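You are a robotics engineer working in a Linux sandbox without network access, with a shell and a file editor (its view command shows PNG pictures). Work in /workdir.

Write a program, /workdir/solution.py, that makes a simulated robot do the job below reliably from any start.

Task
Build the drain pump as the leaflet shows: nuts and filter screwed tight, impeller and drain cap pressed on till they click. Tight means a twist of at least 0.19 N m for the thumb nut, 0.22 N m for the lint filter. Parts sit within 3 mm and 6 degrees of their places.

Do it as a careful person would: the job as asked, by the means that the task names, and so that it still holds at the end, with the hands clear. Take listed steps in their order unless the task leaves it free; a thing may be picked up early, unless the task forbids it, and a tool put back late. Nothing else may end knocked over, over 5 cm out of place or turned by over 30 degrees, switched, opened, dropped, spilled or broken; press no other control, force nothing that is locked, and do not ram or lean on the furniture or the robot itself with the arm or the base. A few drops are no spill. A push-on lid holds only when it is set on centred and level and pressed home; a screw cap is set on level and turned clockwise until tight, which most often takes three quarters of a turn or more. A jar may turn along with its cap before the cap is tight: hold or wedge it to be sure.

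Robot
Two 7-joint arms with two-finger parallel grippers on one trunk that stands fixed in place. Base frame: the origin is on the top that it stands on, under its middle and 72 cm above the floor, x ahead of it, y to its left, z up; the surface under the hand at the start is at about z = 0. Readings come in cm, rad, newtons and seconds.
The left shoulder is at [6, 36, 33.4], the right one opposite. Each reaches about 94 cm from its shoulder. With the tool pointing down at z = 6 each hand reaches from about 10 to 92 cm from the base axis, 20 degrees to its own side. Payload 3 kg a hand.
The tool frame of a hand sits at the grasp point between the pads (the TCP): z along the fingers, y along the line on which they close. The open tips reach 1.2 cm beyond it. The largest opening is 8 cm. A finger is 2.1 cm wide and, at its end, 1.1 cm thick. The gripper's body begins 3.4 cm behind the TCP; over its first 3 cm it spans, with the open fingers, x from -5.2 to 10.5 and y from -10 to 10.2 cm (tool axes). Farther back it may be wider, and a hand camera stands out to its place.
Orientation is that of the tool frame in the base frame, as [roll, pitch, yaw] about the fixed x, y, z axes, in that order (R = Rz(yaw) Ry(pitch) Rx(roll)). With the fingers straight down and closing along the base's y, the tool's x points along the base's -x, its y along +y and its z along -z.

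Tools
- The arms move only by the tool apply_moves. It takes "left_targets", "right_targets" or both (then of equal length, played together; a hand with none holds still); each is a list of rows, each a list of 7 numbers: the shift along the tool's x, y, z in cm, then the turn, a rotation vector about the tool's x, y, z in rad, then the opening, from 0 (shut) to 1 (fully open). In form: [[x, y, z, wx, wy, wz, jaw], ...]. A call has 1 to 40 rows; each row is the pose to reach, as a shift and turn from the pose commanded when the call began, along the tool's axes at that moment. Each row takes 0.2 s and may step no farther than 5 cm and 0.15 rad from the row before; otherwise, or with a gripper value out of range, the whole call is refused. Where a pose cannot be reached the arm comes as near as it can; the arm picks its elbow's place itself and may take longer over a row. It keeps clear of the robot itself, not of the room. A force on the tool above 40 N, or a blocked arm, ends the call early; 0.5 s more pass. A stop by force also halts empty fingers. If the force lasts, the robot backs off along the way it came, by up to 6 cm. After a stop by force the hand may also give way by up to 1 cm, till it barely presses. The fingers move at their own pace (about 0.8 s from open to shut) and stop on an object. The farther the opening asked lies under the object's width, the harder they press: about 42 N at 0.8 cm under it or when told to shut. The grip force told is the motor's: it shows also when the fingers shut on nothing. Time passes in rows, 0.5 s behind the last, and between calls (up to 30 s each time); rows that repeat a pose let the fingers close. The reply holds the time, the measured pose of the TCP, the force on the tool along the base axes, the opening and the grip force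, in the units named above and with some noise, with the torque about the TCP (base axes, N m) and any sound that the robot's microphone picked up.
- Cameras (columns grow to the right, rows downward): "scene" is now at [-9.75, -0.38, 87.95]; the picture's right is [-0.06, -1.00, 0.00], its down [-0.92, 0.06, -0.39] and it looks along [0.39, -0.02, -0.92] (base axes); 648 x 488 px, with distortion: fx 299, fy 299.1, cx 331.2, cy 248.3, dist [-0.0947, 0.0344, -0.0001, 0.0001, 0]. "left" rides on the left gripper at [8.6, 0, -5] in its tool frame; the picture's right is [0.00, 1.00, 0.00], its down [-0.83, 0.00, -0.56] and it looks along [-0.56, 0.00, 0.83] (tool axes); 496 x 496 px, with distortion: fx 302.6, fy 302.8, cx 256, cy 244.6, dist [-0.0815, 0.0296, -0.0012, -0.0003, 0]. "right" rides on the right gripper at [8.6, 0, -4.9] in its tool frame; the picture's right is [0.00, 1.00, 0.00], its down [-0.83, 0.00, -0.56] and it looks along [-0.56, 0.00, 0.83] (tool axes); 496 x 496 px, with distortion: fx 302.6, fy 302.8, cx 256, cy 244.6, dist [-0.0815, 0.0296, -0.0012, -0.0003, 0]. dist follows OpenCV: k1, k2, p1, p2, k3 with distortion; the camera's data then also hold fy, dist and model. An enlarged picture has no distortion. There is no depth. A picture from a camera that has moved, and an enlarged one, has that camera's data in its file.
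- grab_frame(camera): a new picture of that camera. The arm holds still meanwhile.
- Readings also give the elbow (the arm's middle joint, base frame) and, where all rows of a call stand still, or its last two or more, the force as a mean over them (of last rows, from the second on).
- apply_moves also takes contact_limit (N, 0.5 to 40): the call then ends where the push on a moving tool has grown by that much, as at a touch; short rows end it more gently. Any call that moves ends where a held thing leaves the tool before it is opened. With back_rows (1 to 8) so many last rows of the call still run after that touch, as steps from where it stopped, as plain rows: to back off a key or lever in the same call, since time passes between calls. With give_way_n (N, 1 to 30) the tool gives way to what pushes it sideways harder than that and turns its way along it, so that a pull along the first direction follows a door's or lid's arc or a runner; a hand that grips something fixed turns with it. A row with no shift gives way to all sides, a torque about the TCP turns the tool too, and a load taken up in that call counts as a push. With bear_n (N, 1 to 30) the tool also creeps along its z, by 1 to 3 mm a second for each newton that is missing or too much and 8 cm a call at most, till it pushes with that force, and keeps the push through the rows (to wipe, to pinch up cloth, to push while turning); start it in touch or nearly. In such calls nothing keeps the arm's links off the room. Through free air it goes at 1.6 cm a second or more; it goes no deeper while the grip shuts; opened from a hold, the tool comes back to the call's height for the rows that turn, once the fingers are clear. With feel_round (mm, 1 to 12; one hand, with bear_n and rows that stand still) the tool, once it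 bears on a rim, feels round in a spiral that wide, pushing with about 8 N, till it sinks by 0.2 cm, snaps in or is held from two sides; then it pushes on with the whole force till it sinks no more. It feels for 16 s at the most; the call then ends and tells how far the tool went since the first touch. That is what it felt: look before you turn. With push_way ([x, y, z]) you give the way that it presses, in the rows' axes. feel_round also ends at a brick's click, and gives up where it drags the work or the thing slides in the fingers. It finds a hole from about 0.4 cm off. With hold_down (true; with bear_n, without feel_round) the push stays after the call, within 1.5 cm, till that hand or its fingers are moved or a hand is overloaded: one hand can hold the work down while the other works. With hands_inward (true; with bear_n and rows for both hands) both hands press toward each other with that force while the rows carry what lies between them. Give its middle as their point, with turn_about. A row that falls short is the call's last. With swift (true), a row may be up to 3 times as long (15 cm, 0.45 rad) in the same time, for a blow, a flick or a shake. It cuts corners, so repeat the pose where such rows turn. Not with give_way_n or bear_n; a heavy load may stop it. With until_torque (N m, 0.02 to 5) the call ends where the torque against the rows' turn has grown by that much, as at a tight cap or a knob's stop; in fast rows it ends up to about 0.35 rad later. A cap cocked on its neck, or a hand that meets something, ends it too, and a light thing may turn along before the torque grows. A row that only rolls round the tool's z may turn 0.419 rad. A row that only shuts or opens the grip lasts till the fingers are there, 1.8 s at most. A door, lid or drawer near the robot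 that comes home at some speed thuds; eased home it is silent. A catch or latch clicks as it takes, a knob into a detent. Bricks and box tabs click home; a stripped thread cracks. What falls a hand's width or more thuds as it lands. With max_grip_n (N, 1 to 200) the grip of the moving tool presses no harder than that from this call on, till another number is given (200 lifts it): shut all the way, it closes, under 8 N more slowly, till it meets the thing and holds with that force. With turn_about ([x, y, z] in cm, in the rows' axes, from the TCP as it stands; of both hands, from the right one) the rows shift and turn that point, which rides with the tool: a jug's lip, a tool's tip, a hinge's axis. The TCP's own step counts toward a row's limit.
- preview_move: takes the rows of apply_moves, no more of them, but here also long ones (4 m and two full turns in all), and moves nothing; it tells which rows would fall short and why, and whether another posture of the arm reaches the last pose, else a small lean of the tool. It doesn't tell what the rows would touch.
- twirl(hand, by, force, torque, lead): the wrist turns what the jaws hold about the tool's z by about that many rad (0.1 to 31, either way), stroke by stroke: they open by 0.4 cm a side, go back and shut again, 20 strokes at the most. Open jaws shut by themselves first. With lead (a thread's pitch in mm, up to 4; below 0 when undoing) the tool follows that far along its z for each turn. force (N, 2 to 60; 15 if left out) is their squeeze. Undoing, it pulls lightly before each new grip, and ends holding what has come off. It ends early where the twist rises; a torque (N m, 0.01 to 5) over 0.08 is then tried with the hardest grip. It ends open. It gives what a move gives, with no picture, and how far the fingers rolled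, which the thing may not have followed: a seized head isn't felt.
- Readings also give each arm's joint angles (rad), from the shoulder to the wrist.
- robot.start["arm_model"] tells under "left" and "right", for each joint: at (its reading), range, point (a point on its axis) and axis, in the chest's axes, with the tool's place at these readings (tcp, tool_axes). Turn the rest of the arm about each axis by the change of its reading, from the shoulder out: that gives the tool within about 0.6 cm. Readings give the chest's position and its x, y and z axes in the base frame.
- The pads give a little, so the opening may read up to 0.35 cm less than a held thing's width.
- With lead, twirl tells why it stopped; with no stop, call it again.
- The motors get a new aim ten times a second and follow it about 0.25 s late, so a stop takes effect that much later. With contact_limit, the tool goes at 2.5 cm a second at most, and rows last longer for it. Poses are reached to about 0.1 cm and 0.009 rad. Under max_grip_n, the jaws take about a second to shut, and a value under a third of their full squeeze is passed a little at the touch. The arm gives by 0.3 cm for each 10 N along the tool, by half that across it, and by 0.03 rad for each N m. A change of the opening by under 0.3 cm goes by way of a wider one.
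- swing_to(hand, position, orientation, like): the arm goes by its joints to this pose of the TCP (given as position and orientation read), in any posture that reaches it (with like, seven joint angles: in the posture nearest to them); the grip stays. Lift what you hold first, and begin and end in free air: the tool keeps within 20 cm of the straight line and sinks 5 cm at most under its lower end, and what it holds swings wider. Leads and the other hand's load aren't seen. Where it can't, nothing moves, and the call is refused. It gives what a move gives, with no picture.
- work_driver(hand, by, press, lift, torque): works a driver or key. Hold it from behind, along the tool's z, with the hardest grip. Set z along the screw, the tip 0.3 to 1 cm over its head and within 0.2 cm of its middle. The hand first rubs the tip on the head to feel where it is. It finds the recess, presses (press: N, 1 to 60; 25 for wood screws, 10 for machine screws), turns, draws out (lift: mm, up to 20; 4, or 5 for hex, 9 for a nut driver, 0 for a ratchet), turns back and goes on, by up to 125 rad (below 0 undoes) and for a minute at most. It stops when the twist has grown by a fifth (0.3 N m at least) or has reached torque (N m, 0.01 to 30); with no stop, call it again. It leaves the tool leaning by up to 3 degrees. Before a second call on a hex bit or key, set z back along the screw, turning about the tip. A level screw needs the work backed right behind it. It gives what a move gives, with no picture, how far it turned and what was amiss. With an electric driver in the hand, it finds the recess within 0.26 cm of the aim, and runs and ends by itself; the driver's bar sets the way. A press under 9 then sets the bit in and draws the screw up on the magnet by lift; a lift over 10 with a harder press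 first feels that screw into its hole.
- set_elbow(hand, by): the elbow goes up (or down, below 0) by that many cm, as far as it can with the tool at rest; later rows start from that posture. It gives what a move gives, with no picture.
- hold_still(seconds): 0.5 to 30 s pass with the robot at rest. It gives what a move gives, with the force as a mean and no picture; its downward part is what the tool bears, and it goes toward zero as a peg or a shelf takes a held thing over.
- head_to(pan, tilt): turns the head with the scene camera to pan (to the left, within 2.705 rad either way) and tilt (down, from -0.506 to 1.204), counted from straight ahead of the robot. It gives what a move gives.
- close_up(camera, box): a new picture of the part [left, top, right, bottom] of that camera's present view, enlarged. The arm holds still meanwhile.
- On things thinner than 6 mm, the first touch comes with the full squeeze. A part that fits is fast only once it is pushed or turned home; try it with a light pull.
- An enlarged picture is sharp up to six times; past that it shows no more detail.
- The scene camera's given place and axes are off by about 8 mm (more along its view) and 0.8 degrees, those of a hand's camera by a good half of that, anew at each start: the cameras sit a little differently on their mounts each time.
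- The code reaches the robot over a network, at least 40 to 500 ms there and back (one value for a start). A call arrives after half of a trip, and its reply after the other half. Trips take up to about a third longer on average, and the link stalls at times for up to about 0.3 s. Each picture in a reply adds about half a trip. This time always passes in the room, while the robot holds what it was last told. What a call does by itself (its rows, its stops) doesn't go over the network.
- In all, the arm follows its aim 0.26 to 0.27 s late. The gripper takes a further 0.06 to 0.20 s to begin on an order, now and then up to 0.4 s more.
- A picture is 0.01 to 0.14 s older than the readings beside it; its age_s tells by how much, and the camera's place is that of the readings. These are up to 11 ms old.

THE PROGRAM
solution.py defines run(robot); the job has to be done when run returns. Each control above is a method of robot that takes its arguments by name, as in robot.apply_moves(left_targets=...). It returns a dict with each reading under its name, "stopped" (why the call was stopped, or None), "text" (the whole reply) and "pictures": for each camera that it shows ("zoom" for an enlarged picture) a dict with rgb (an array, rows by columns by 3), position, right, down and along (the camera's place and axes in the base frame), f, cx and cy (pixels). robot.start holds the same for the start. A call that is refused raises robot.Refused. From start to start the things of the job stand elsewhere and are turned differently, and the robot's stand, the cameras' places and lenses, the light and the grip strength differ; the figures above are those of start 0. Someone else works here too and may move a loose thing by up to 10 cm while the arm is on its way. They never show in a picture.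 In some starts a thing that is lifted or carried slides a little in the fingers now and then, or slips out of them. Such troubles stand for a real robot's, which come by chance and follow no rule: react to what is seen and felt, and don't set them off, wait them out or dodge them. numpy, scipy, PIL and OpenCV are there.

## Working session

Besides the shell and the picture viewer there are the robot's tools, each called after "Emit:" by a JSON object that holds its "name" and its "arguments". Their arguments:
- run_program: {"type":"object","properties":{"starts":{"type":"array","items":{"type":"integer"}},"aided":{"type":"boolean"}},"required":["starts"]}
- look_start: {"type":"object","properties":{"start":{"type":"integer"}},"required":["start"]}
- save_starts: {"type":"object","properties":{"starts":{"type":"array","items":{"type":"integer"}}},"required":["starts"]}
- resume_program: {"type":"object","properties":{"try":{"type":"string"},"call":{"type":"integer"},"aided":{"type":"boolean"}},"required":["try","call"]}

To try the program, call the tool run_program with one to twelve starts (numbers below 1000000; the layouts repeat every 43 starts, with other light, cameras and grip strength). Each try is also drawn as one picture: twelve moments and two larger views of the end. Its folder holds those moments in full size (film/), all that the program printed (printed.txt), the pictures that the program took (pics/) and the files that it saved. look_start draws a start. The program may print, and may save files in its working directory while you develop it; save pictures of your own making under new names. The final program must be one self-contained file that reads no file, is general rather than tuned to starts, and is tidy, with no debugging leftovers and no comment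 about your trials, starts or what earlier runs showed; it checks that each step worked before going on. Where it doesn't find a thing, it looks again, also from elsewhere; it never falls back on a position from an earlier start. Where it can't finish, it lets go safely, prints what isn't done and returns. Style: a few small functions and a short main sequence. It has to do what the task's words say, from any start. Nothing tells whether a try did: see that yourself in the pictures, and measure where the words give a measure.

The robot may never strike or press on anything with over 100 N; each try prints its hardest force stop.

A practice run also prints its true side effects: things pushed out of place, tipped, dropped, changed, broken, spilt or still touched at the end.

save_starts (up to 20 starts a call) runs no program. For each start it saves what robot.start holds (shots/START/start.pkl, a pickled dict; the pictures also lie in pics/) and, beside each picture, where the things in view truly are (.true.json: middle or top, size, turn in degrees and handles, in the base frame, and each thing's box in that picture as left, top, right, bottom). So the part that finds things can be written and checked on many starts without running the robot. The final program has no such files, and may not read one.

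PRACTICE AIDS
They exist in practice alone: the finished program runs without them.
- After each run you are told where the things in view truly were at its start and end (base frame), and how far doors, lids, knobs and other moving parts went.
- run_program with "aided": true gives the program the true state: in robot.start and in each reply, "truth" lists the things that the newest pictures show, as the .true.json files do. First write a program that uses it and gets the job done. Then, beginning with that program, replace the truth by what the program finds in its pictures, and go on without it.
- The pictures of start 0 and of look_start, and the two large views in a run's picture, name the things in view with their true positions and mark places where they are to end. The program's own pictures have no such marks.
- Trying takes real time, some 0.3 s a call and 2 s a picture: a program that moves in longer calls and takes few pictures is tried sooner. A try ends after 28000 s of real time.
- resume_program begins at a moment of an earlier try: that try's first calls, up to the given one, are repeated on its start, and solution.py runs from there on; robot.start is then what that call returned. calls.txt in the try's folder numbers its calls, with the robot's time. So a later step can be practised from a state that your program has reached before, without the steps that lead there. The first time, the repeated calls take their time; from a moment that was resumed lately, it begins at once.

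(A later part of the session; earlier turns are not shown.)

```bash
cd /workdir; cat src/k_main.py src/j_fit.py
```

```text
# ---------------------------------------------------------------- the job

def recover(cell):
    """After trouble: gets the hand clear and empty, and makes sure of the motor."""
    arm = cell.arm or cell.arms[0]
    arm.ease()
    if not cell.held:
        arm.go(arm.tool, opening=arm.gap + .8)
    arm.go(arm.lifted(np.clip(26 - arm.tool[2, 3], 0, 5)), step=1.5)
    if arm.tool[0, 3] > 44:
        arm.go(arm.lifted(max(0, 24 - arm.tool[2, 3])))
        arm.go(shift(44 - arm.tool[0, 3]) @ arm.tool, contact_limit=10)
    if cell.held:
        set_up(cell, cell.held)
    refind_motor(cell, arm)


def install(cell, part):
    """Takes a part from where it lies to its place, again and again if need be, till it is fast and seen to sit there."""
    fast = False
    for attempt in range(8):
        try:
            if attempt:
                recover(cell)
            if not part.mounted:
                pick_up(cell, part)
                checkpoint(cell, part.name + ' held')  # dev
                put_in(cell, part)
                checkpoint(cell, part.name + ' in')  # dev
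                fast = fasten(cell, part)
            height = height_on_pump(cell, part)
            if part.shape in (SEAL, IMPELLER, NUT, FILTER, CAP) and (height > .3 or not fast and part.shape is not SEAL):
                reach_for(cell, part)
                fast = fasten(cell, part)
                height = height_on_pump(cell, part)
            print('   RESULT', part.name, fast, '%.2f' % height)  # dev
            if height > (1.3 if part.shape is RED_RING else .55 if part.shape is HOUSING else .3):
                part.mounted = part.shape in (NUT, FILTER) and height < part.drop
                raise Trouble(f"the {part.name} sits too high")
            if fast or part.shape not in (NUT, FILTER):
                return
        except Trouble as trouble:
            print("Trying again:", trouble)
    raise Missing(f"the {part.name} cannot be fitted")


def run(robot):
    cell = Cell(robot)
    try:
        prepare(cell)
        for part in cell.parts:
            if part.name not in SKIP:  # dev
                install(cell, part)
                if part.name == "right nut":
                    check_nut(cell, cell.parts[6])
    except (Trouble, Missing) as trouble:
        print("Not done:", trouble)
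    cell.park()


# ---------------------------------------------------------------- putting in

def sight_held(cell):
    """Measures how the part sits between the fingers, for it may have slid."""
    part, tool, before = cell.held, cell.arm.tool, cell.in_hand
    view = cell.cameras[cell.arm].look(part.centre(tool @ before), part.radius + 1.2)
    play, others = [.3, .1, .3, .04, .15, .1 * (part.period > 1)], moved(cell.pump(), cell.motor)
    place, score = refine([view], part.shape, tool @ before, play, others, axes=tool)
    if score < part.plain + .05:
        slides = [shift(x, 0, z) @ tip(pitch) for x, z, pitch in product((0, -.5, .5), (0, .5, -.4), (0, -12, 12))]
        other, better = max((refine([view], part.shape, tool @ slide @ before, play, others, axes=tool) for slide in slides),
                            key=lambda fit: fit[1])
        print('   held? %.2f %.2f' % (score, better))  # dev
        if better > score + .08:
            place, score = other, better
    cell.in_hand, planned = inv(tool) @ place, inv(part.hold)
    slid = part.centre(cell.in_hand) - part.centre(before)
    print('   held %.2f' % score, slid, np.degrees(rotvec(cell.in_hand @ inv(before))))  # dev
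    if score < .35 or angle(cell.in_hand[:3, 2], planned[:3, 2]) > 6 or norm((cell.in_hand - planned)[:3, 3]) > .55:
        raise Trouble(f"the {part.name} has slid between the fingers")
    if part.shape in RINGS:
        cell.in_hand = pose(slid) @ before
    if norm(slid) < .2:
        cell.in_hand = pose(-slid * [.5, 0, .5]) @ cell.in_hand


def sight_pump(cell, views, part):
    """Measures where the pump is, and gives the motor's place as the part's guide would have it."""
    base, score = refine(views, cell.pump(), cell.motor, [.3, .3, .01, 0, 0, .003], moved(COILS, cell.motor))
    print('   motor %.2f' % score, base[:3, 3] - cell.motor[:3, 3], '%.2f' % heading(base[:3, 0]), end=' ')  # dev
    for guide in cell.parts:
        if guide.shape is part.onto:
            others = moved(cell.pump(without=guide), base)
            place, seen = refine(views, guide.shape, base @ guide.seat, [.15, .15, .01, 0, 0, .003 * (guide.period > 1)], others)
            print('guide %.2f' % seen, (inv(base) @ place)[:3, 3], end='')  # dev
            base, score = place @ inv(guide.seat), max(score, seen)
    print()  # dev
    if score < .25:
        raise Trouble("the pump is not where it was")
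    return base


def line_up(cell, part):
    """Brings the held part to just over where it goes in.  Gives the tool's pose for the part on its seat."""
    way = cell.travel(cell.arm, seatings(cell.motor, part, cell.in_hand, cell.hover(part)))
    camera, views, base = cell.cameras[cell.arm], [], cell.motor
    for height, radius in (part.mouth + 1.5, 9), (part.mouth + .3, 5):
        sight_held(cell)
        views.append(camera.look((base @ part.seat)[:3, 3] + min(part.mouth, 2) * UP, radius))
        views[-1].screens += moved(part.shape, cell.arm.tool @ cell.in_hand)
        base = sight_pump(cell, views, part)
        tool = seatings(base, part, cell.in_hand, height)[way]
        cell.move(tool, step=2, hold=1, contact_limit=8)
    settle(cell, tool)
    return shift(z=-height) @ tool


def put_in(cell, part):
    """Lowers the held part into its place, and feels for the way where it catches."""
    arm = cell.arm
    for _ in range(3):
        seat, arm.clicked = line_up(cell, part), False
        for _ in range(2):
            goal = shift(*(arm.tool - seat)[:2, 3], part.drop - .05) @ seat
            cell.check(arm.go(goal, step=.25, hold=1, contact_limit=4), touch=True)
            print('   down %.2f' % (arm.tool - seat)[2, 3], rel(cell, arm.tool @ cell.in_hand))  # dev
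            if (arm.tool - seat)[2, 3] > part.drop + .15 and part.shape is not RED_RING:
                cell.check(r := arm.bear(5, feel_round=3), touch=True)
                print('   felt %.2f' % (arm.tool - seat)[2, 3], rel(cell, arm.tool @ cell.in_hand), why(r))  # dev
            if part.shape is RED_RING and (arm.tool - seat)[2, 3] < part.drop + .15:
                settle(cell, shift(z=(arm.tool - seat)[2, 3]) @ seat, .06)
            *aside, height = (arm.tool - seat)[:3, 3]
            if height < part.drop + .15 and norm(aside) < (.2 if part.shape is RED_RING else .6):
                part.place, part.mounted, cell.held = arm.tool @ cell.in_hand, True, None
                return
            if height > part.mouth - .25 or norm(aside) > .2:
                break
        arm.shunned.append(arm.tool)
        cell.move(shift(z=part.mouth + 2 - height) @ arm.tool, step=.5)
    raise Trouble(f"the {part.name} does not go in")


def height_on_pump(cell, part):
    """How far over its seat a part is seen to be.  Measures the motor too."""
    arm, views, point = cell.arm, [], part.centre(cell.motor @ part.seat)
    for turn, enough in (0, part.plain - .05), (180, part.plain - .2):
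        if turn or norm((arm.tool[:3, 3] - point)[:2]) > 2:
            look_from(cell, arm, point, 14, 9, heading(arm.tool[:3, 0]) + turn)
        views += [cell.cameras[arm].look(point, radius) for radius in (11, part.radius + 2)]
        motor, score = refine(views[::2], cell.pump(part), cell.motor, [.3, .3, .01, 0, 0, .02],
                              moved(COILS + moved(part.shape, part.seat), cell.motor), .35)
        print('   motor %.2f' % score, motor[:3, 3] - cell.motor[:3, 3], '%.2f' % heading(motor[:3, 0]), end=' ')  # dev
        if score > .4:
            cell.motor = motor
        else:
            refind_motor(cell, arm)
        seat, others = cell.motor @ part.seat, moved(cell.pump(part) + COILS, cell.motor)
        guesses = [seat @ shift(z=height) @ spin(around)
                   for height in np.arange(0, part.mouth + .5, .4) for around in range(0, part.period % 360 or 1, 10)]
        guesses = guesses[:1] + match(views[-1], part.shape, guesses, .2, others)[:4] + match(views[-1], part.shape, guesses, 1.5, others)[:4]
        fits = [refine(views[1::2], part.shape, guess, [.1, .1, .2, .05, .05, .3 * (part.period > 1)], others) for guess in guesses]
        part.place, score = max(fits, key=lambda fit: fit[1] - .05 * norm((fit[0] - seat)[:3, 3]))
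        print('sits %.2f' % score, rel(cell, part.place))  # dev
        if score > enough and (turn or norm((part.place - seat)[:3, 3]) < .3):
            part.lost = False
            return (part.place - seat)[2, 3]
    part.mounted, part.lost = False, True
    raise Trouble(f"the {part.name} is not on the pump")


# ---------------------------------------------------------------- making fast

def press_home(cell):
    """Presses harder and harder, till the part under or between the fingers has clicked."""
    arm = cell.arm
    for force in 6, 12, 20, 28:
        r = arm.bear(force, 5)
        print('   press', force, '%.2f' % arm.tool[2, 3], r[arm.side + '_force'], r.get('heard'), why(r))  # dev
        if arm.clicked:
            break
    return arm.clicked


def nudge_tight(arm, twist):
    """Turns on in small steps what the shut fingers hold, and tells whether the wrist has come to feel a twist."""
    for _ in range(14):
        r = reply = arm.roll(.03, .02)
        print('   nudge %.2f q7 %.2f' % (arm.tool[2, 3], arm.joints[6]), r[arm.side + '_force'], r[arm.side + '_moment'], r.get('heard'), why(r))  # dev
        felt = abs(reply[arm.side + "_moment"][2])
        if felt > twist or arm.roll_left() < 0:
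            break
    return felt > .85 * twist


def tighten_nut(cell):
    """Runs the nut between the fingers down its rod till it is tight."""
    arm = cell.arm
    for _ in range(6):
        reply = arm.read(cell.robot.twirl(hand=arm.side, by=12, force=15, torque=NUT_TWIST, lead=1))
        print('   twirl %.2f' % arm.tool[2, 3], reply.get('fingers rolled'), reply.get('strokes'), arm.gap, reply.get('heard'), why(reply))  # dev
        if reply["stopped"]:
            break
    return "rose to the torque" in (reply["stopped"] or "")


def regrip(cell):
    """Lets go of the filter's tab, turns back by half a turn above it, and takes it again."""
    arm = cell.arm
    arm.ease()
    over = shift(z=3) @ arm.tool
    arm.go(arm.tool, opening=3.2)
    cell.move(over)
    cell.check(arm.roll(-np.pi, .4))
    cell.move(over @ spin(180), hold=1)
    cell.move(shift(z=-3) @ over @ spin(180), step=.5, hold=1, contact_limit=5)
    settle(cell, shift(z=-3) @ over @ spin(180), .08)
    arm.go(arm.tool, opening=0)


def tighten_filter(cell):
    """Screws in the filter between the fingers by its tab, stroke by stroke, till it is tight."""
    arm = cell.arm
    arm.go(arm.tool, opening=0)
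    for _ in range(12):
        if arm.roll_left() < .3:
            regrip(cell)
            print('   gap', arm.gap)  # dev
        if not .9 < arm.gap < 1.5:
            break
        r = reply = arm.roll(min(3, arm.roll_left()), .14, bear_n=5, until_torque=.1)
        print('   roll %.2f q7 %.2f' % (arm.tool[2, 3], arm.joints[6]), r[arm.side + '_force'], r[arm.side + '_moment'], r.get('heard'), why(r))  # dev
        if reply["stopped"] and nudge_tight(arm, FILTER_TWIST):
            return True
    return False


def fasten(cell, part):
    """Screws or presses home a part that the fingers are at, if it needs that, and lets go.  Tells if it is fast."""
    if part.shape is NUT:
        fast = tighten_nut(cell)
    elif part.shape is FILTER:
        fast = tighten_filter(cell)
    elif part.shape is CAP or cell.arm.gap < .3:
        fast = press_home(cell)
    else:
        fast = part.shape is not IMPELLER or cell.arm.clicked
    let_go(cell, 6, max(1, 3 - cell.arm.gap))
    return fast and (part.shape is not CAP or cell.arm.clicked)


def check_nut(cell, nut):
    """Feels whether a nut is still tight now that the other one is, and tightens it if not."""
    reach_for(cell, nut)
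    cell.arm.go(cell.arm.tool, opening=0)
    fast = nudge_tight(cell.arm, NUT_TWIST) or tighten_nut(cell)
    let_go(cell, 6)
    return fast


def reach_for(cell, part):
    """Brings the open fingers round a part on the pump that is screwed, the shut ones onto any other."""
    arm, upright = cell.arm, pose(part.place[:3, 3]) @ spin(heading(part.place[:3, 0]))
    if part.shape in (NUT, FILTER):
        arm.opening = part.width + 1
        tools = [upright @ spin(turn) @ part.hold for turn in range(0, 360, max(part.period, 15))]
    else:
        arm.opening, pitch = 0, 30 * (part.shape is CAP)
        tools = [pose(part.place[:3, 3]) @ pinch(2 * part.middle[2], heading(cell.motor[:3, 0]) + yaw, pitch, -pitch / 45)
                 for yaw in part.yaws]
    tool = tools[cell.travel(arm, shift(z=6) @ np.array(tools))]
    cell.move(shift(z=1.6) @ tool, hold=1, contact_limit=8)
    settle(cell, shift(z=1.6) @ tool)
    arm.go(tool, step=.25, hold=1, contact_limit=4)
```

```bash
cd /workdir; cat src/a_base.py src/c_arm.py src/d_room.py src/f_parts.py src/g_cell.py
```

```text
"""Builds the drain pump as its leaflet shows.  Lengths are in cm, poses are 4 x 4 matrices."""
from contextlib import contextmanager
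from copy import copy
from dataclasses import dataclass
from itertools import product

import cv2
import numpy as np
from scipy import ndimage, optimize
from scipy.spatial.transform import Rotation

UP = np.array([0., 0., 1.])
PITCHES = (-28, 48)           # how far the hand can lean while its fingertips are at the table
NUT_TWIST, FILTER_TWIST = .26, .3         # N m, safely over the 0.19 and 0.22 that count as tight


class Trouble(Exception):
    """A step did not work out."""


class Missing(Exception):
    """A part cannot be found at all."""


# ---------------------------------------------------------------- poses

def pose(position=(0, 0, 0), rotvec=(0, 0, 0)):
    matrix = np.eye(4)
    matrix[:3, :3] = Rotation.from_rotvec(np.array(rotvec, float)).as_matrix()
    matrix[:3, 3] = position
    return matrix


def shift(x=0., y=0., z=0.):
    return pose((x, y, z))


def spin(degrees):
    return pose(rotvec=(0, 0, np.radians(degrees)))


def tip(degrees):
    return pose(rotvec=(0, np.radians(degrees), 0))


def hand_down(yaw, pitch=0):
    """Fingers down, the camera's side toward yaw; a positive pitch raises the camera."""
    return spin(yaw) @ pose(rotvec=(np.pi, 0, 0)) @ tip(pitch)


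def inv(matrix):
    return np.linalg.inv(matrix)


def carry(matrix, points):
    return points @ np.swapaxes(matrix[..., :3, :3], -1, -2) + matrix[..., None, :3, 3]


def rotvec(matrix):
    return Rotation.from_matrix(matrix[..., :3, :3]).as_rotvec()


def norm(vectors):
    return np.linalg.norm(vectors, axis=-1)


def unit(vectors):
    return vectors / (norm(vectors)[..., None] + 1e-12)


def angle(a, b):
    return np.degrees(np.arccos(np.clip(unit(np.asarray(a)) @ unit(np.asarray(b)), -1, 1)))


def heading(vector):
    return np.degrees(np.arctan2(vector[1], vector[0]))


# ---------------------------------------------------------------- arms

class Arm:
    """One arm: its readings, its kinematics and its moves."""

    def __init__(self, robot, side):
        self.robot, self.side = robot, side
        model = robot.start["arm_model"][side]
        chest = np.array(robot.start["chest position"])
        self.rest, self.limits = np.array(model["at"]), np.array(model["range"])
        self.pivots, self.axes = np.array(model["point"]) + chest, unit(np.array(model["axis"]))
        self.screws = np.zeros((7, 4, 4))
        self.screws[:, :3, :3] = np.cross(np.eye(3), self.axes[:, None])
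        self.screws[:, :3, 3] = np.cross(self.pivots, self.axes)
        self.rest_tool = pose(model["tcp"] + chest, rotvec(np.array(model["tool_axes"]).T))
        self.outward = 1 if side == "left" else -1
        self.opening, self.clicked = 8., False
        self.shunned = []         # tool poses that it has tried in vain
        self.read(robot.start)

    def read(self, reply):
        self.tool = pose(reply[self.side + "_position"])
        self.tool[:3, :3] = Rotation.from_euler("xyz", reply[self.side + "_orientation"]).as_matrix()
        self.joints = np.array(reply[self.side + "_joint angles"])
        self.gap, self.push = reply[self.side + "_finger_gap"], reply[self.side + "_force"][2]
        heard = str(reply.get("heard"))
        self.clicked = (self.clicked or "snap" in heard) and "pop" not in heard
        return reply

    def chain(self, joints):
        """Tool poses, pivots and axes for an array of postures."""
        frame, frames = np.eye(4), []
        for screw, turn in zip(self.screws, (joints - self.rest).T[..., None, None]):
            frame = frame @ (np.eye(4) + np.sin(turn) * screw + (1 - np.cos(turn)) * (screw @ screw))
            frames.append(frame)
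        frames = np.stack(frames, 1)
        axes = frames[..., :3, :3] @ self.axes[..., None]
        return frame @ self.rest_tool, carry(frames, self.pivots[:, None])[:, :, 0], axes[..., 0]

    def links(self):
        """Points along the middle of the arm, from its foot to its tool."""
        corners = np.vstack([self.pivots[0] * (1, 1, 0), self.chain(self.joints[None])[1][0], self.tool[:3, 3]])
        return np.vstack(np.linspace(corners[:-1], corners[1:], 8))

    def bulk(self, joints, load, every=1):
        """For each posture, points on the skin of the hand and its load, and points inside forearm and wrist."""
        tools, pivots, axes = self.chain(joints)
        elbow, wrist, aside = pivots[:, 3], pivots[:, 5], -8.2 * self.outward * axes[:, 5]
        links = [np.linspace(elbow, wrist, 7, axis=1), np.linspace(wrist + aside, (elbow + wrist + aside) / 2, 3, axis=1),
                 carry(tools, np.array([[0, 0, -15], [0, 0, -21]]))]
        return carry(tools, np.vstack([HAND * [1, -self.outward, 1], load])[::every]), np.concatenate(links, 1)

    def solve(self, tools, like=None, swivel=0.):
        """Postures for an array of tool poses, elbow up or like some given ones, and which the arm can take."""
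        joints = np.zeros((len(tools), 7)) + ([0, .2, swivel, 2, 0, 1.1, -.8] if like is None else like)
        if like is None:
            away = tools[:, :3, 3] - 20 * tools[:, :3, 2] - self.pivots[0]
            joints[:, 0] = np.arctan2(away[:, 1], away[:, 0]) * self.axes[0, 2] - swivel
            joints[:, 6] += (rotvec(tools @ inv(self.chain(joints)[0])) * self.chain(joints)[2][:, 6]).sum(1)
        wanted, stiffness = joints.copy(), np.array([0, 0, 8, 0, 4, 0, 0])
        for ease in np.r_[[1.] * 10, .1, .01, .001, .001]:
            now, pivots, axes = self.chain(joints)
            error = np.c_[tools[:, :3, 3] - now[:, :3, 3], 30 * rotvec(tools @ inv(now))]
            slope = np.concatenate([np.cross(axes, now[:, None, :3, 3] - pivots), 30 * axes], 2)
            pull = slope @ error[..., None] + (ease * stiffness * (wanted - joints))[..., None]
            step = np.linalg.solve(slope @ slope.transpose(0, 2, 1) + np.diag(1 + ease * stiffness), pull)[..., 0]
            joints += np.clip(step, -.4, .4)
        low, high = self.limits.T + np.outer([1, -1], [.08, .08, .08, .55, .08, .08, .25] if like is None else [0, 0, 0, .3, 0, 0, 0])
        high[3] = self.limits[3, 1] - .05
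        if like is None:
            joints[:, 6] = (joints[:, 6] - low[6]) % (2 * np.pi) + low[6]
        return joints, ((joints > low) & (joints < high)).all(1) & (norm(error) < .3)

    def swing(self, joints, tool=None):
        """Goes by the joints, in pieces that are short enough to keep to the planned way."""
        postures = np.linspace(self.joints, joints, int(abs(joints - self.joints)[:4].max()) + 2)[1:]
        goals = self.chain(postures)[0]
        for goal, posture in zip(goals if tool is None else [*goals[:-1], tool], postures):
            reply = self.read(self.robot.swing_to(hand=self.side, position=goal[:3, 3].tolist(), like=posture.tolist(),
                                                  orientation=Rotation.from_matrix(goal[:3, :3]).as_euler("xyz").tolist()))
            if reply["stopped"]:
                break
        return reply

    def go(self, tool, step=3., hold=0, opening=None, **options):
        """A straight move of the tool, from where it is measured to be."""
        self.opening = self.opening if opening is None else min(opening, 8)
        way = inv(self.tool) @ tool
        way = np.r_[way[:3, 3], rotvec(way)]
        count = int(max(norm(way[:3]) / step, norm(way[3:]) / .12)) + 1
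        parts = np.minimum(np.arange(1, count + hold + 1) / count, 1)[:40]
        return self.play(np.outer(parts, way).tolist(), **options)

    def play(self, rows, **options):
        return self.read(self.robot.apply_moves(**{self.side + "_targets": [[*row, self.opening / 8] for row in rows]}, **options))

    def bear(self, force, rows=3, **options):
        """Presses straight down with a force."""
        return self.play([[0] * 6] * rows, bear_n=force, push_way=(-self.tool[2, :3]).tolist(), **options)

    def roll(self, turn, step, **options):
        """Turns the tool about its own axis, clockwise as seen from the wrist."""
        turns = np.linspace(0, turn, int(abs(turn) / step) + 2)[1:41]
        return self.play([[0] * 5 + [float(part)] for part in turns], **options)

    def roll_left(self):
        """How far the wrist can still turn clockwise."""
        sense = np.sign(self.axes[6] @ self.rest_tool[:3, 2])
        return ((self.limits[6] - self.joints[6]) * sense).max() - .3

    def ease(self):
        """Takes back most of a push, without pulling at what the fingers hold."""
        if self.push > 4:
            self.go(shift(z=.02 * self.push) @ self.tool)

    def lifted(self, rise):
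        """The tool's pose higher up; where the arm is folded tight, farther out as well."""
        return raised(self.tool, self.tool[2, 3] + rise, .6 * (self.joints[3] > 2.82))


# ---------------------------------------------------------------- keeping clear

HEIGHTS = np.arange(0, 46, 1.5)       # at which the hand may cross the table
PARKED = np.array([-2.36, -.08, 0, 2.54, 0, .67, 0])      # pointing back, which turns the shoulder's bulges away from the work


class Room:
    """A height map of everything that an arm must not touch."""
    CELL, CORNER, SIZE = .25, np.array([-20, -100]), (440, 800)

    def __init__(self, clouds, wall):
        self.heights = np.zeros(self.SIZE, np.float32)
        self.heights[int((wall - self.CORNER[0]) / self.CELL):] = 99
        points = np.vstack(clouds)
        cells = np.clip((points[:, :2] - self.CORNER) / self.CELL + .5, 0, np.subtract(self.SIZE, 1)).astype(int)
        np.maximum.at(self.heights, tuple(cells.T), points[:, 2])
        self.widened = {}

    def above(self, points, margin):
        """How far the points are over whatever stands within the margin of them."""
        if margin not in self.widened:
            size = 2 * round(margin / self.CELL) + 1
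            kernel = cv2.getStructuringElement(cv2.MORPH_ELLIPSE if margin < 6 else cv2.MORPH_RECT, (size, size))
            self.widened[margin] = cv2.dilate(self.heights, kernel)
        cells = (points[..., :2] - self.CORNER) / self.CELL
        return points[..., 2] - lookup(self.widened[margin], cells[..., 0], cells[..., 1])

    def headroom(self, arm, joints, margin, load):
        """For each posture, how far the hand, its load and the links are over the map."""
        hand, links = arm.bulk(joints, load)
        return np.minimum(self.above(hand, margin).min(1), self.above(links, 5).min(1) - 6)


def apart(arm, joints, load):
    """For each posture, how far the arm and its load stay from the mast, from its own foot and from the parked arm."""
    hand, links = arm.bulk(joints, load, every=5)
    gaps = []
    for x, y, low, high, radius in ((0, 0, 0, 16, 4.5), (-6, 0, 0, 99, 4.5), (6, 36, 0, 33, 10), (6, -36, 0, 70, 10.5),
                                    (11.7, -41.7, 33, 33, 10.5), (.3, -30.3, 33, 33, 10.5)):
        for points, girth in (hand, 0), (links, 6):
            axis = points.clip((x, y * arm.outward, low), (x, y * arm.outward, high))
            gaps.append(norm(points - axis).min(1) - radius - girth)
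    return np.min(gaps, 0)


def raised(tool, height, slant):
    """A pose higher up than another, on a line that slants away from the nearer shoulder."""
    rise, wrist = max(0, height - tool[2, 3]), tool[:2, 3] - 12 * tool[:2, 2]
    return shift(*unit(wrist - (6, 36 * np.sign(wrist[1]))) * slant * rise, rise) @ tool


def ladder(arm, room, tool, joints, load):
    """The slant and the posture for each of the heights that a straight move up from a pose can reach."""
    rungs = [(0, joints)] * int((HEIGHTS <= tool[2, 3]).sum())
    start, first = len(rungs), joints[None]
    for slant in 0, .4, .9, -.4:
        if len(rungs) < len(HEIGHTS):
            postures, fine = arm.solve(np.array([raised(tool, height, slant) for height in HEIGHTS[start:]]), joints)
            fine &= postures[:, 3] < max(2.95, joints[3] + .02)
            fine &= room.headroom(arm, postures, .25, load) > min(0, room.headroom(arm, first, .25, load)[0] - .5)
            fine &= apart(arm, postures, load) > min(0, apart(arm, first, load)[0] - .5)
            rungs += [(slant, posture) for posture in postures[len(rungs) - start:fine.cumprod().sum()]]
    return rungs


def drawn_in(joints):
    """A posture with the hand high up and near the shoulder, on the side to which another posture reaches."""
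    return np.array([np.clip(joints[0] + joints[2], -1.6, .8), -.52, 0, 2.46, 0, 1.2, joints[6]])


def route(arm, room, tool, joints, load, lowest):
    """The lowest way to a pose: straight up, through some postures across, and straight down."""
    def clear(up, down, vias, margin, air):
        corners = np.array([ups[up][1], *vias, downs[down][1]])
        way = np.vstack(np.linspace(corners[:-1], corners[1:], 30))
        return room.headroom(arm, way, margin, load).min() > air and apart(arm, way, load).min() > near

    ups, downs = ladder(arm, room, arm.tool, arm.joints, load), ladder(arm, room, tool, joints, load)
    near = min(0, apart(arm, np.array([arm.joints, joints]), load).min() - .5)
    levels = sorted({(min(level, len(ups) - 1), min(level, len(downs) - 1))
                     for level in range(np.searchsorted(HEIGHTS, lowest), len(HEIGHTS), 2)})
    leave, arrive = drawn_in(arm.joints), drawn_in(joints)
    for vias in [], [arrive], [leave], [leave, arrive]:
        if any(clear(*level, vias, 1., .7) for level in levels[::-3]):
            for (margin, air), (up, down) in product(((2., 2.5), (1., .7)), levels):
                if clear(up, down, vias, margin, air):
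                    slant, posture = downs[down]
                    return raised(arm.tool, HEIGHTS[up], ups[up][0]), [*vias, posture], raised(tool, HEIGHTS[down], slant)


# ---------------------------------------------------------------- the parts

WOOD, BLUE, PAPER = (180, 150, 110), (82, 93, 100), (180, 170, 150)      # in the light that the parts' colours hold for


@dataclass(eq=False)
class Part:
    name: str
    shape: list
    colour: tuple
    girth: tuple              # from which height to which it is widest, and how wide
    lies: tuple               # the tilts at which it can lie on its side
    hold: np.ndarray          # the tool's pose on it when it goes in
    width: float              # the fingers' gap then
    seat: np.ndarray          # its place on the motor
    mouth: float              # how far over its seat it first meets the pump
    drop: float               # how far over its seat the hand has brought it in
    yaws: tuple               # the headings over the motor at which the hand has room
    period: int = 1           # the turn about its axis after which it is the same
    onto: list = None         # the shape of the part that guides it, if that is not the motor
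    place: np.ndarray = None  # where it was last known to be
    lost: bool = True
    mounted: bool = False
    moves: int = 0            # how often it has been put down elsewhere

    def __post_init__(self):
        self.skin = skin(self.shape)
        self.middle = np.array([0, 0, self.skin[:, 2].max() / 2])
        self.radius = norm(self.skin - self.middle).max()
        self.plain = .72 - .03 * self.radius      # the share of its edges that leaves no doubt; big parts have faint ones
        self.two_sided = self.shape in (SEAL, RED_RING, GREEN_RING)

    def centre(self, place=None):
        return carry(self.place if place is None else place, self.middle[None])[0]

    @property
    def top(self):
        return carry(self.place, self.skin)[:, 2].max()

    @property
    def tilt(self):
        return angle(self.place[:3, 2], UP)


def pinch(height, yaw=0, pitch=0, across=0.):
    """The tool's pose with its fingertips at a height on the part's axis."""
    return shift(z=height) @ hand_down(yaw, pitch) @ shift(-across, 0, -1.15)


def parts_in_order():
    between, around = (78, 102, 258, 282), tuple(range(0, 360, 15))
    return [
        Part("rotor", ROTOR, (50, 46, 43), (.2, 3.2, 1.92), (92,),
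             pinch(6.1), .74, shift(z=2.2), 4.2, 1.55, between),
        Part("bearing", BEARING, (134, 100, 39), (.6, 1.6, 2.8), (55, 38, 90),
             pinch(1.05, 0, -10, .45), 2.8, shift(z=5.6), 3.6, 2.4, between, onto=ROTOR),
        Part("shaft seal", SEAL, (58, 91, 145), (0, .9, 2.2), (90, 38, 55),
             pinch(.42, 0, -10, .45), 2.2, shift(z=7.2), 2., 1.3, between, onto=ROTOR),
        Part("impeller", IMPELLER, (164, 133, 52), (0, 1.3, 3.8), (90, 38, 150),
             pinch(.9, 45), 2.2, shift(z=8.1), 1.1, .7, between, 90, onto=ROTOR),
        Part("red seal", RED_RING, (159, 64, 52), (0, .4, 5.8), (),
             pinch(0, 0, -9, .45), 5.8, shift(z=6.2), 3.8, 2.88, between),
        Part("housing", HOUSING, (90, 90, 84), (4, 7.5, 5.8), (90,),
             pinch(6.2, 90), 5.8, shift(z=6.6), 2., 0, (90, 270), 360),
        *(Part(side + " nut", NUT, (74, 70, 67), (1.2, 2.4, 2.45), (70, 90),
               pinch(1.35), 2.45, shift(0, y, 14.1), 1.22, .55, around) for side, y in (("left", ROD), ("right", -ROD))),
        Part("green seal", GREEN_RING, (64, 115, 70), (0, .4, 5.8), (),
             pinch(0), 5.8, shift(z=14.1), .62, .2, between, onto=HOUSING),
        Part("filter", FILTER, (189, 180, 160), (3.7, 4.7, 5.8), (74,),
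             pinch(5.9), 1.25, shift(z=10.83), 3.9, 1, around, 180, onto=HOUSING),
        Part("drain cap", CAP, (159, 75, 28), (0, 1.7, 1.8), (90,),
             pinch(.85, 0, 30), 1.8, shift(z=6.6) @ pose(NIPPLE), 1, .6, (25, 20, 30, 15), onto=HOUSING)]


# ---------------------------------------------------------------- the workplace

class Cell:
    """The robot, and what is known of the things around it.  One arm works while the other is parked."""

    def __init__(self, robot):
        self.robot, self.parts = robot, parts_in_order()
        self.arms = [Arm(robot, "left"), Arm(robot, "right")]
        self.cameras = {arm: Camera(robot, arm.side, arm) for arm in self.arms}
        self.scene = Camera(robot, "scene")
        self.motor = self.board = self.leaflet = self.arm = self.held = self.in_hand = None

    def pump(self, without=None):
        """The shape of what is built so far, in the motor's frame."""
        return MOTOR + [body for part in self.parts if part.mounted and part is not without
                        for body in moved(part.shape, part.seat)]

    def hover(self, part):
        """How far over its seat a part is clear of the pump."""
        return max(skin(self.pump())[:, 2].max() + 1.5 - part.seat[2, 3], part.mouth + 4)

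    def loose(self, without=None):
        """The parts that are known to lie about."""
        return [part for part in self.parts if not part.lost and not part.mounted and part not in (without, self.held)]

    def on_board(self, points):
        """How far some points are inside the board's edge."""
        local = carry(inv(self.board), points)
        return np.minimum(local - BOARD[0].low, BOARD[0].high - local)[:, :2].min(1)

    def nearer_arm(self, point):
        return self.arms[int(point[1] < 0)]

    def ground(self):
        """The map of what a loose part can stand on."""
        return Room([carry(self.board, skin(BOARD + RAILS)), carry(self.motor, skin(MOTOR[1:2]))], wall=89)

    def room(self, without=None, pump=True):
        """The map of all that stands on the table."""
        clouds = [carry(self.board, skin(BOARD + RAILS + CUP)), carry(self.leaflet, skin(LEAFLET))]
        if pump:
            clouds.append(carry(self.motor, skin(self.pump() + COILS)))
        for part in self.loose(without):
            clouds += [carry(shift(x, y) @ part.place, part.skin) for x in (-.2, .2) for y in (-.2, .2)]
        return Room(clouds, wall=self.leaflet[0, 3] + 4)

    def load(self, gap):
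        """The fingers and what they hold, as points in the tool frame."""
        return np.vstack([finger_points(gap)] + ([carry(self.in_hand, self.held.skin[::5])] if self.held else []))

    def check(self, reply, touch=False):
        """Raises trouble if the held part has slipped out, or a move was cut short that was not meant to touch."""
        if self.held and (self.arm.gap < .3 or "left the tool" in (reply["stopped"] or "")):
            part, self.held = self.held, None
            part.place, part.lost = self.arm.tool @ self.in_hand, True
            part.mounted = norm((part.place - self.motor @ part.seat)[:2, 3]) < 1
            raise Trouble(f"the {part.name} slipped out of the fingers")
        if reply["stopped"] and not touch:
            raise Trouble(reply["stopped"])

    def move(self, tool, **options):
        self.check(self.arm.go(tool, **options))
        if norm((self.arm.tool - tool)[:3, 3]) > .8:
            self.arm.shunned.append(tool)
            raise Trouble(f"the {self.arm.side} arm falls short")

    def travel(self, arm, tools, costs=0., room=None, over=0.):
        """Takes the hand to a height over the handiest of some poses that it has room for, and tells which."""
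        if arm is not self.arm:
            self.park()
            self.arm = arm
        room, load, tools = room or self.room(), self.load(arm.gap if self.held else arm.opening), np.array(tools)
        joints, fit = postures(arm, room, tools, load)
        costs = costs + fit + .15 * norm(joints - arm.joints)
        lowest = 12 * any(part.lost for part in self.parts)
        for index in np.argsort(costs)[:min(12, np.isfinite(costs).sum())]:
            goal = shift(z=over) @ tools[index]
            if way := route(arm, room, goal, arm.solve(goal[None], joints[index])[0][0], load, lowest):
                try:
                    self.follow(*way, goal)
                    return index
                except self.robot.Refused:
                    arm.shunned.append(tools[index])
        raise Trouble(f"the {arm.side} arm finds no way there")

    def follow(self, up, postures, across, end):
        arm = self.arm
        if up[2, 3] > arm.tool[2, 3] + .1 or not self.held and abs(arm.gap - arm.opening) > .5:
            self.move(up)
        for posture in postures[:-1]:
            self.check(arm.swing(posture))
        if abs(postures[-1] - arm.joints).max() > .3:
            self.check(arm.swing(postures[-1], across))
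        elif across[2, 3] > end[2, 3] + .1:
            self.move(across)
        self.move(end, hold=1)

    def clear_the_view(self):
        for arm in self.arms:
            self.arm = arm
            self.move(pose((42, arm.tool[1, 3], 40), rotvec(arm.tool)), step=4.5)
            for posture in drawn_in(arm.joints), PARKED:
                self.check(arm.swing(posture))
        self.arm = None

    def park(self):
        if self.arm:
            self.travel(self.arm, self.arm.chain(PARKED[None])[0])
        self.arm = None


def postures(arm, room, tools, load):
    """Joint angles for some tool poses, and how tight each is; endless where the arm has no room or reach."""
    joints, tightness = np.zeros((len(tools), 7)), np.full(len(tools), np.inf)
    for swivel in 0, .6, -.6:
        todo = np.flatnonzero(np.isinf(tightness))
        if len(todo):
            joints[todo], possible = arm.solve(tools[todo], swivel=swivel)
            gap = np.zeros(len(tools))
            gap[todo] = apart(arm, joints[todo], load)
            todo, reach = todo[possible & (gap[todo] > -2.5)], norm((arm.chain(joints)[1][:, 5] - arm.pivots[0])[:, :2])
            awkward = (abs(swivel) + .5 * (joints[:, 5] < .2) + 2 * (abs(joints[:, 4]) - 1).clip(0)
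                       + .3 * (31 - reach).clip(0) + (25 - reach).clip(0) + (2 - gap).clip(0) + 8 * (-gap).clip(0))
            for margin, air, cost in (1., -15, np.inf), (.25, .04, 3), (.5, .04, 1), (1., .04, .4), (2., .04, 0):
                if len(todo):
                    todo = todo[room.headroom(arm, joints[todo], margin, load) > air]
                    tightness[todo] = cost + awkward[todo]
    for tool in arm.shunned:
        tightness += 5 * np.exp(-(norm((tools - tool)[:, :3, 3]) / 5) ** 2 - (norm(rotvec(tools @ inv(tool))) / .35) ** 2)
    return joints, tightness
```

```bash
cd /workdir; cat src/i_handle.py
```

```text
# ---------------------------------------------------------------- picking up

@dataclass
class Grip:
    arm: Arm
    tool: np.ndarray
    width: float
    final: bool               # whether the part can go in as it is held


@contextmanager
def trying(grip):
    """A grip that ends in trouble is the last choice from then on."""
    try:
        yield
    except Trouble:
        grip.arm.shunned.append(grip.tool)
        raise


def seatings(base, part, in_hand, height):
    """The tool poses that hold a part at a height over its seat, turned so that the hand has room."""
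    seat, tool = base @ shift(z=height) @ part.seat, inv(in_hand)
    turns = [0] if part.period == 360 else np.array(part.yaws) - heading(tool[:3, 0])
    return np.array([seat @ spin(turn) @ tool for turn in turns])


def final_holds(cell, part):
    """For each arm, the tool poses on a part with which it can put that in, each with how much worse than the best it is."""
    room, load, holds = cell.room(part, pump=False), finger_points(part.width), {arm: [] for arm in cell.arms}
    for arm, turn in product(cell.arms, range(0, 360, np.clip(part.period, 10, 180))):
        hold = spin(turn) @ part.hold
        if turn == 0 or part.period == 360:
            tightness = postures(arm, room, seatings(cell.motor, part, inv(hold), cell.hover(part)), load)[1].min()
        holds[arm] += [(shift(z=rise) @ hold, tightness + 8 * rise) for rise in ((0, .2) if part.shape in RINGS else (0,))]
    best = min(cost for arm in cell.arms for _, cost in holds[arm])
    return {arm: [(hold, 2 * (cost - best)) for hold, cost in holds[arm] if cost < np.inf] for arm in cell.arms}


def handiest(arm, choice, room, load, top):
    """The cost of the best of some tool poses, and that pose; each comes with its own cost.

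    The arm must be able to come down to it, and from the top height on without a slant.
    """
    if choice:
        tools, costs = map(np.array, zip(*choice))
        joints, tightness = postures(arm, room, tools, load)
        costs = costs + tightness + .15 * norm(joints - arm.joints)
        for index in np.argsort(costs)[:min(10, np.isfinite(costs).sum())]:
            slants = [slant for slant, _ in ladder(arm, room, tools[index], joints[index], load)]
            if len(slants) > len(HEIGHTS) / 2 and not any(slants[:np.searchsorted(HEIGHTS, top) + 1]):
                return costs[index], tools[index]
    return np.inf, None


def righting(axis):
    """The hand's pitch that best stands up an axis given in the tool frame, and the tilt that is left then."""
    pitch = np.clip(np.degrees(np.arctan2(axis[0], -axis[2])), *PITCHES)
    return pitch, angle(hand_down(0, pitch)[:3, :3] @ axis, UP)


def cross_grips(part, room, width):
    """The tool poses that close level on a part however it lies, and what is bad about each.

    With a width that is more than the part's own, they may close on it askew.
    """
    low, high, girth = part.girth
    band, lean = carry(part.place, np.linspace(low, high, 20)[:, None] * UP), heading(part.place[:3, 2])
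    offsets = np.array([shift(-across, 0, -depth) for across in np.linspace(-.6, .6, 7)
                        for depth in np.linspace(0, 1 + (high - low) / 2, 16)])
    pads, body = finger_points(width + 1.2), carry(part.place, part.skin[::len(part.skin) // 200])
    yaws = (lean, lean + 180) if 6 < part.tilt < 174 and width == girth else range(0, 360, 15)
    for yaw, pitch in product(yaws, np.linspace(*PITCHES, 9)):
        tools = pose(band.mean(0)) @ hand_down(yaw, pitch) @ offsets
        x, _, z = carry(inv(tools), band).T
        touch = ((abs(x) < .8) & (abs(z - .35) < .8)).mean(0) * (high - low)
        x, y, z = carry(inv(tools), body).T
        between = (abs(y) * (abs(x) < 1.1) * (z < 1.2)).max(0) < width / 2 + .15
        fitting = between & (touch > min(.2, .3 * (high - low))) & (z.min(0) > -2.8)
        righted, left = righting(part.place[:3, 2] @ tools[0, :3, :3])
        costs = left / 4 + (abs(pitch) + abs(righted)) / 80 + abs(offsets[:, 0, 3]) + 4 * (min(high - low, .9) - touch).clip(0)
        tools, costs = tools[fitting], costs[fitting]
        points = carry(tools, pads)
        for margin, tightness in (.5, 0), (.25, 1):
            clear = room.above(points, margin).min(1, initial=1) > .08
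            if clear.any():
                yield tools[clear][costs[clear].argmin()], costs[clear].min() + tightness
                break


def plan_grip(cell, part):
    """The handiest grip on a part: one in which it can go in, or else one for setting it up elsewhere."""
    best, grip, room = np.inf, None, cell.room(part)
    for final, width, drawback in ((True, part.width, 0), (False, part.girth[2], 5 + 3 * part.moves),
                                   (False, min(6.7, 2 * part.radius + .3), 30)):
        if best < drawback + 2 or final and part.tilt > 1:
            continue
        if final:
            choices = {arm: [(part.place @ hold, cost) for hold, cost in holds] for arm, holds in final_holds(cell, part).items()}
        else:
            choices = dict.fromkeys(cell.arms, list(cross_grips(part, room, width)))
        for arm, choice in choices.items():
            cost, tool = handiest(arm, choice, room, finger_points(width + 1.2), part.top + 3)
            if (cost := cost + drawback + 1.5 * (arm is not cell.arm)) < best:
                best, grip = cost, Grip(arm, tool, width, final)
    return grip


def examine(cell, part):
    """Finds from near by how a part lies, and gives the pictures; none if it is not where it was."""
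    grip, spot, views = plan_grip(cell, part), part.centre(), []
    arm = grip.arm if grip else cell.nearer_arm(spot)
    yaw = heading(grip.tool[:3, 0] if grip else spot - cell.motor[:3, 3])
    for turn, enough in (0, part.plain), (70, part.plain - .15):
        views.insert(0, look_from(cell, arm, spot, 15, part.radius + 3.5, yaw + turn))
        place, score = make_out(cell, part, views, spot, 3)
        print('   far %.2f' % score, part.centre(place), round(angle(place[:3, 2], UP)))  # dev
        if score > enough:
            part.place = place
            return views
    part.lost = True


def search(cell, part):
    """Looks everywhere for a part, and gives near pictures of it."""
    refuted = []
    for views in lookouts(cell, cell.motor[:3, 3] + (10, 0, 0) if part.place is None else part.centre()):
        for tilts in (0,), (20, 180, *part.lies):
            for place, score in candidates(cell, part, views, tilts, 4)[:2]:
                print('   candidate %.2f' % score, part.centre(place), round(angle(place[:3, 2], UP)))  # dev
                if score > .42 and sum(norm(part.centre(place) - spot) < 2 for spot in refuted) < 1 + (score > .6):
                    refuted.append(part.centre(place))
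                    part.place, part.lost = place, False
                    if near := examine(cell, part):
                        return near
    raise Missing(f"the {part.name} is nowhere to be seen")


def make_room(cell, part):
    """Sets aside a neighbour that keeps the hand from a part, and gives the grip that this allows."""
    for other in sorted(cell.loose(part), key=lambda other: norm(other.centre() - part.centre()))[:4]:
        other.lost = True
        helps, other.lost = plan_grip(cell, part), False
        if helps and plan_grip(cell, other):
            take(cell, other, approach(cell, other))
            set_up(cell, other, away_from=part)
            if grip := plan_grip(cell, part):
                return grip
    raise Trouble(f"there is no room for the fingers at the {part.name}")


def approach(cell, part):
    """Looks at a part from nearer and nearer; ends with the open fingers over it, and gives the grip."""
    views = not part.lost and examine(cell, part) or search(cell, part)
    for _ in range(3):
        grip = plan_grip(cell, part) or make_room(cell, part)
        grip.arm.opening, seen = grip.width + 1.2, part.place
        with trying(grip):
            cell.travel(grip.arm, [grip.tool], room=cell.room(part), over=part.top + 3 - grip.tool[2, 3])
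        views.insert(0, cell.cameras[grip.arm].look(part.centre(), part.radius + 1.5))
        part.place, score = polish(cell, part, views, seen)
        others = surroundings(cell, part, part.centre(), 6)
        print('   near %.2f %.2f' % (score, refine(views[:1], part.shape, part.place, [.05] * 3 + [0] * 3, others)[1]), part.centre(), round(part.tilt), grip.arm.side, 'final' if grip.final else 'cross', round(heading(grip.tool[:3, 0])))  # dev
        if refine(views[:1], part.shape, part.place, [.05] * 3 + [0] * 3, others)[1] < .4:
            break
        if angle(seen[:3, 2], part.place[:3, 2]) < 5 and norm(part.centre(seen) - part.centre()) < .3:
            slid = np.maximum(part.centre() - part.centre(seen), (-1, -1, 0))
            turn = part.place @ inv(seen) if part.period > 1 and part.tilt < 1 else pose(slid)
            return Grip(grip.arm, turn @ grip.tool, grip.width, grip.final)
    raise Trouble(f"the {part.name} is not where it was just seen")


def take(cell, part, grip):
    arm = grip.arm
    with trying(grip):
        cell.move(shift(z=.8) @ grip.tool, contact_limit=8)
        touched = bool(arm.go(grip.tool, step=.25, hold=1, contact_limit=5)["stopped"]) or arm.push > 2.2
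        short = (arm.tool - grip.tool)[2, 3]
        if short > .3:
            raise Trouble(f"the fingers have met something at the {part.name}")
        settle(cell, shift(z=touched * (short + .08)) @ grip.tool, .08)
        arm.ease()
        arm.go(arm.tool, opening=0)
        print('   gap', arm.gap, grip.width, touched)  # dev
        if not (grip.width - .5 if grip.final else .5) < arm.gap < grip.width + .3:
            let_go(cell, widen=max(1, grip.width + 1 - arm.gap))
            raise Trouble(f"the fingers did not close on the {part.name}")
    cell.held, cell.in_hand = part, inv(arm.tool) @ part.place
    cell.in_hand[1, 3] -= carry(cell.in_hand, part.middle[None])[0, 1]
    cell.move(arm.lifted(2.5), step=1.5)


def let_go(cell, rise=4., widen=1.):
    arm, cell.held = cell.arm, None
    arm.ease()
    arm.go(arm.tool, opening=arm.gap + widen)
    cell.move(shift(z=rise) @ arm.tool, hold=1)


def free_spots(cell, part, away_from):
    """Level spots with room around them, the best first."""
    room, spots = cell.room(part), np.mgrid[16:52:2, -44:45:2, 0:1].reshape(3, -1).T.astype(float)
    local = carry(inv(cell.board), spots)
    edge = np.maximum(abs(local[:, 0] - 2) - 12.5, abs(local[:, 1]) - 31)
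    spots[:, 2] = (edge < 0) * cell.board[2, 3]
    free = sum(room.above(spots, margin) > -low for margin, low in ((4, .2), (6, 1.2), (6, 3.5), (9, 3.5), (12, 3.5)))
    costs = .05 * norm(spots - part.centre()) + .05 * norm(spots - cell.motor[:3, 3]) - free
    costs += .2 * (34 - norm(abs(spots[:, :2]) - (6, 36))).clip(0)
    if away_from:
        costs += (15 + part.radius - norm(spots - away_from.centre())).clip(0)
    fitting = (abs(edge) > part.radius + 1) & (room.above(spots, round(part.radius + 2.5)) > -.2)
    return spots[fitting][np.argsort(costs[fitting])]


def retaking(arm, room, places, holds, width):
    """For each of some places of a part, the cost of the best of some holds on it."""
    tools, costs = map(np.array, zip(*holds or [(np.eye(4), np.inf)]))
    tightness = postures(arm, room, (places[:, None] @ tools).reshape(-1, 4, 4), finger_points(width + 1.2))[1]
    return (tightness.reshape(len(places), -1) + costs).min(1).clip(0, 30)


def set_up(cell, part, away_from=None):
    """Puts the held part down on a free spot, as upright as the hand can turn it, and with room for the next grip."""
    arm, (pitch, left) = cell.arm, righting(cell.in_hand[:3, 2])
    room, load, holds, plans = cell.room(), cell.load(arm.gap + 1), final_holds(cell, part), []
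    turned = np.array([hand_down(yaw, pitch) for yaw in range(0, 360, 15)])
    offsets = [pose((*-part.centre(tool @ cell.in_hand)[:2], .1 - carry(tool, load)[:, 2].min())) for tool in turned]
    upright = np.array([spin(heading((tool @ cell.in_hand)[:3, 0])) for tool in turned[:None if part.period > 1 else 1]])
    for spot in free_spots(cell, part, away_from)[:75:3]:
        tools = pose(spot) @ offsets @ turned
        costs = np.min([retaking(other, room, pose(spot) @ upright, holds[other], part.width) for other in cell.arms], 0)
        if left > 10:
            costs = costs + retaking(arm, room, pose(spot + 1.5 * UP) @ turned, [(tip(sum(PITCHES) - 2 * pitch), 0)], part.girth[2])
        cost = handiest(arm, list(zip(tools, costs + np.zeros(len(tools)))), room, load, tools[0, 2, 3] + 3)[0]
        if cost < np.inf:
            plans.append((cost + .1 * len(plans), tools, costs))
        if cost < 2 + .3 * len(plans):
            break
    if not plans:
        raise Trouble(f"there is no free spot for the {part.name}")
    _, tools, costs = min(plans, key=lambda plan: plan[0])
    tool = tools[cell.travel(arm, tools, costs, room, over=2.5)]
    arm.go(shift(z=-.15) @ tool, step=.4, hold=1, contact_limit=3)
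    part.place, part.moves = arm.tool @ cell.in_hand, part.moves + 1
    print('   set up', part.centre(), round(part.tilt), '%.2f' % (arm.tool - tool)[2, 3])  # dev
    let_go(cell)


def pick_up(cell, part):
    """Takes a part in the grip in which it goes in, setting it up on a free spot first where that is needed."""
    for _ in range(6):
        grip = approach(cell, part)
        take(cell, part, grip)
        if grip.final:
            return
        set_up(cell, part)
    raise Trouble(f"the {part.name} does not stand up")


def settle(cell, tool, within=.045):
    """Takes out what friction has left of a move."""
    arm = cell.arm
    for _ in range(5):
        error = inv(arm.tool) @ tool
        if norm(error[:3, 3]) < within and norm(rotvec(error)) < .012 or arm.push > 6:
            break
        cell.move(arm.tool @ pose(.6 * error[:3, 3], .6 * rotvec(error)), hold=1)
```

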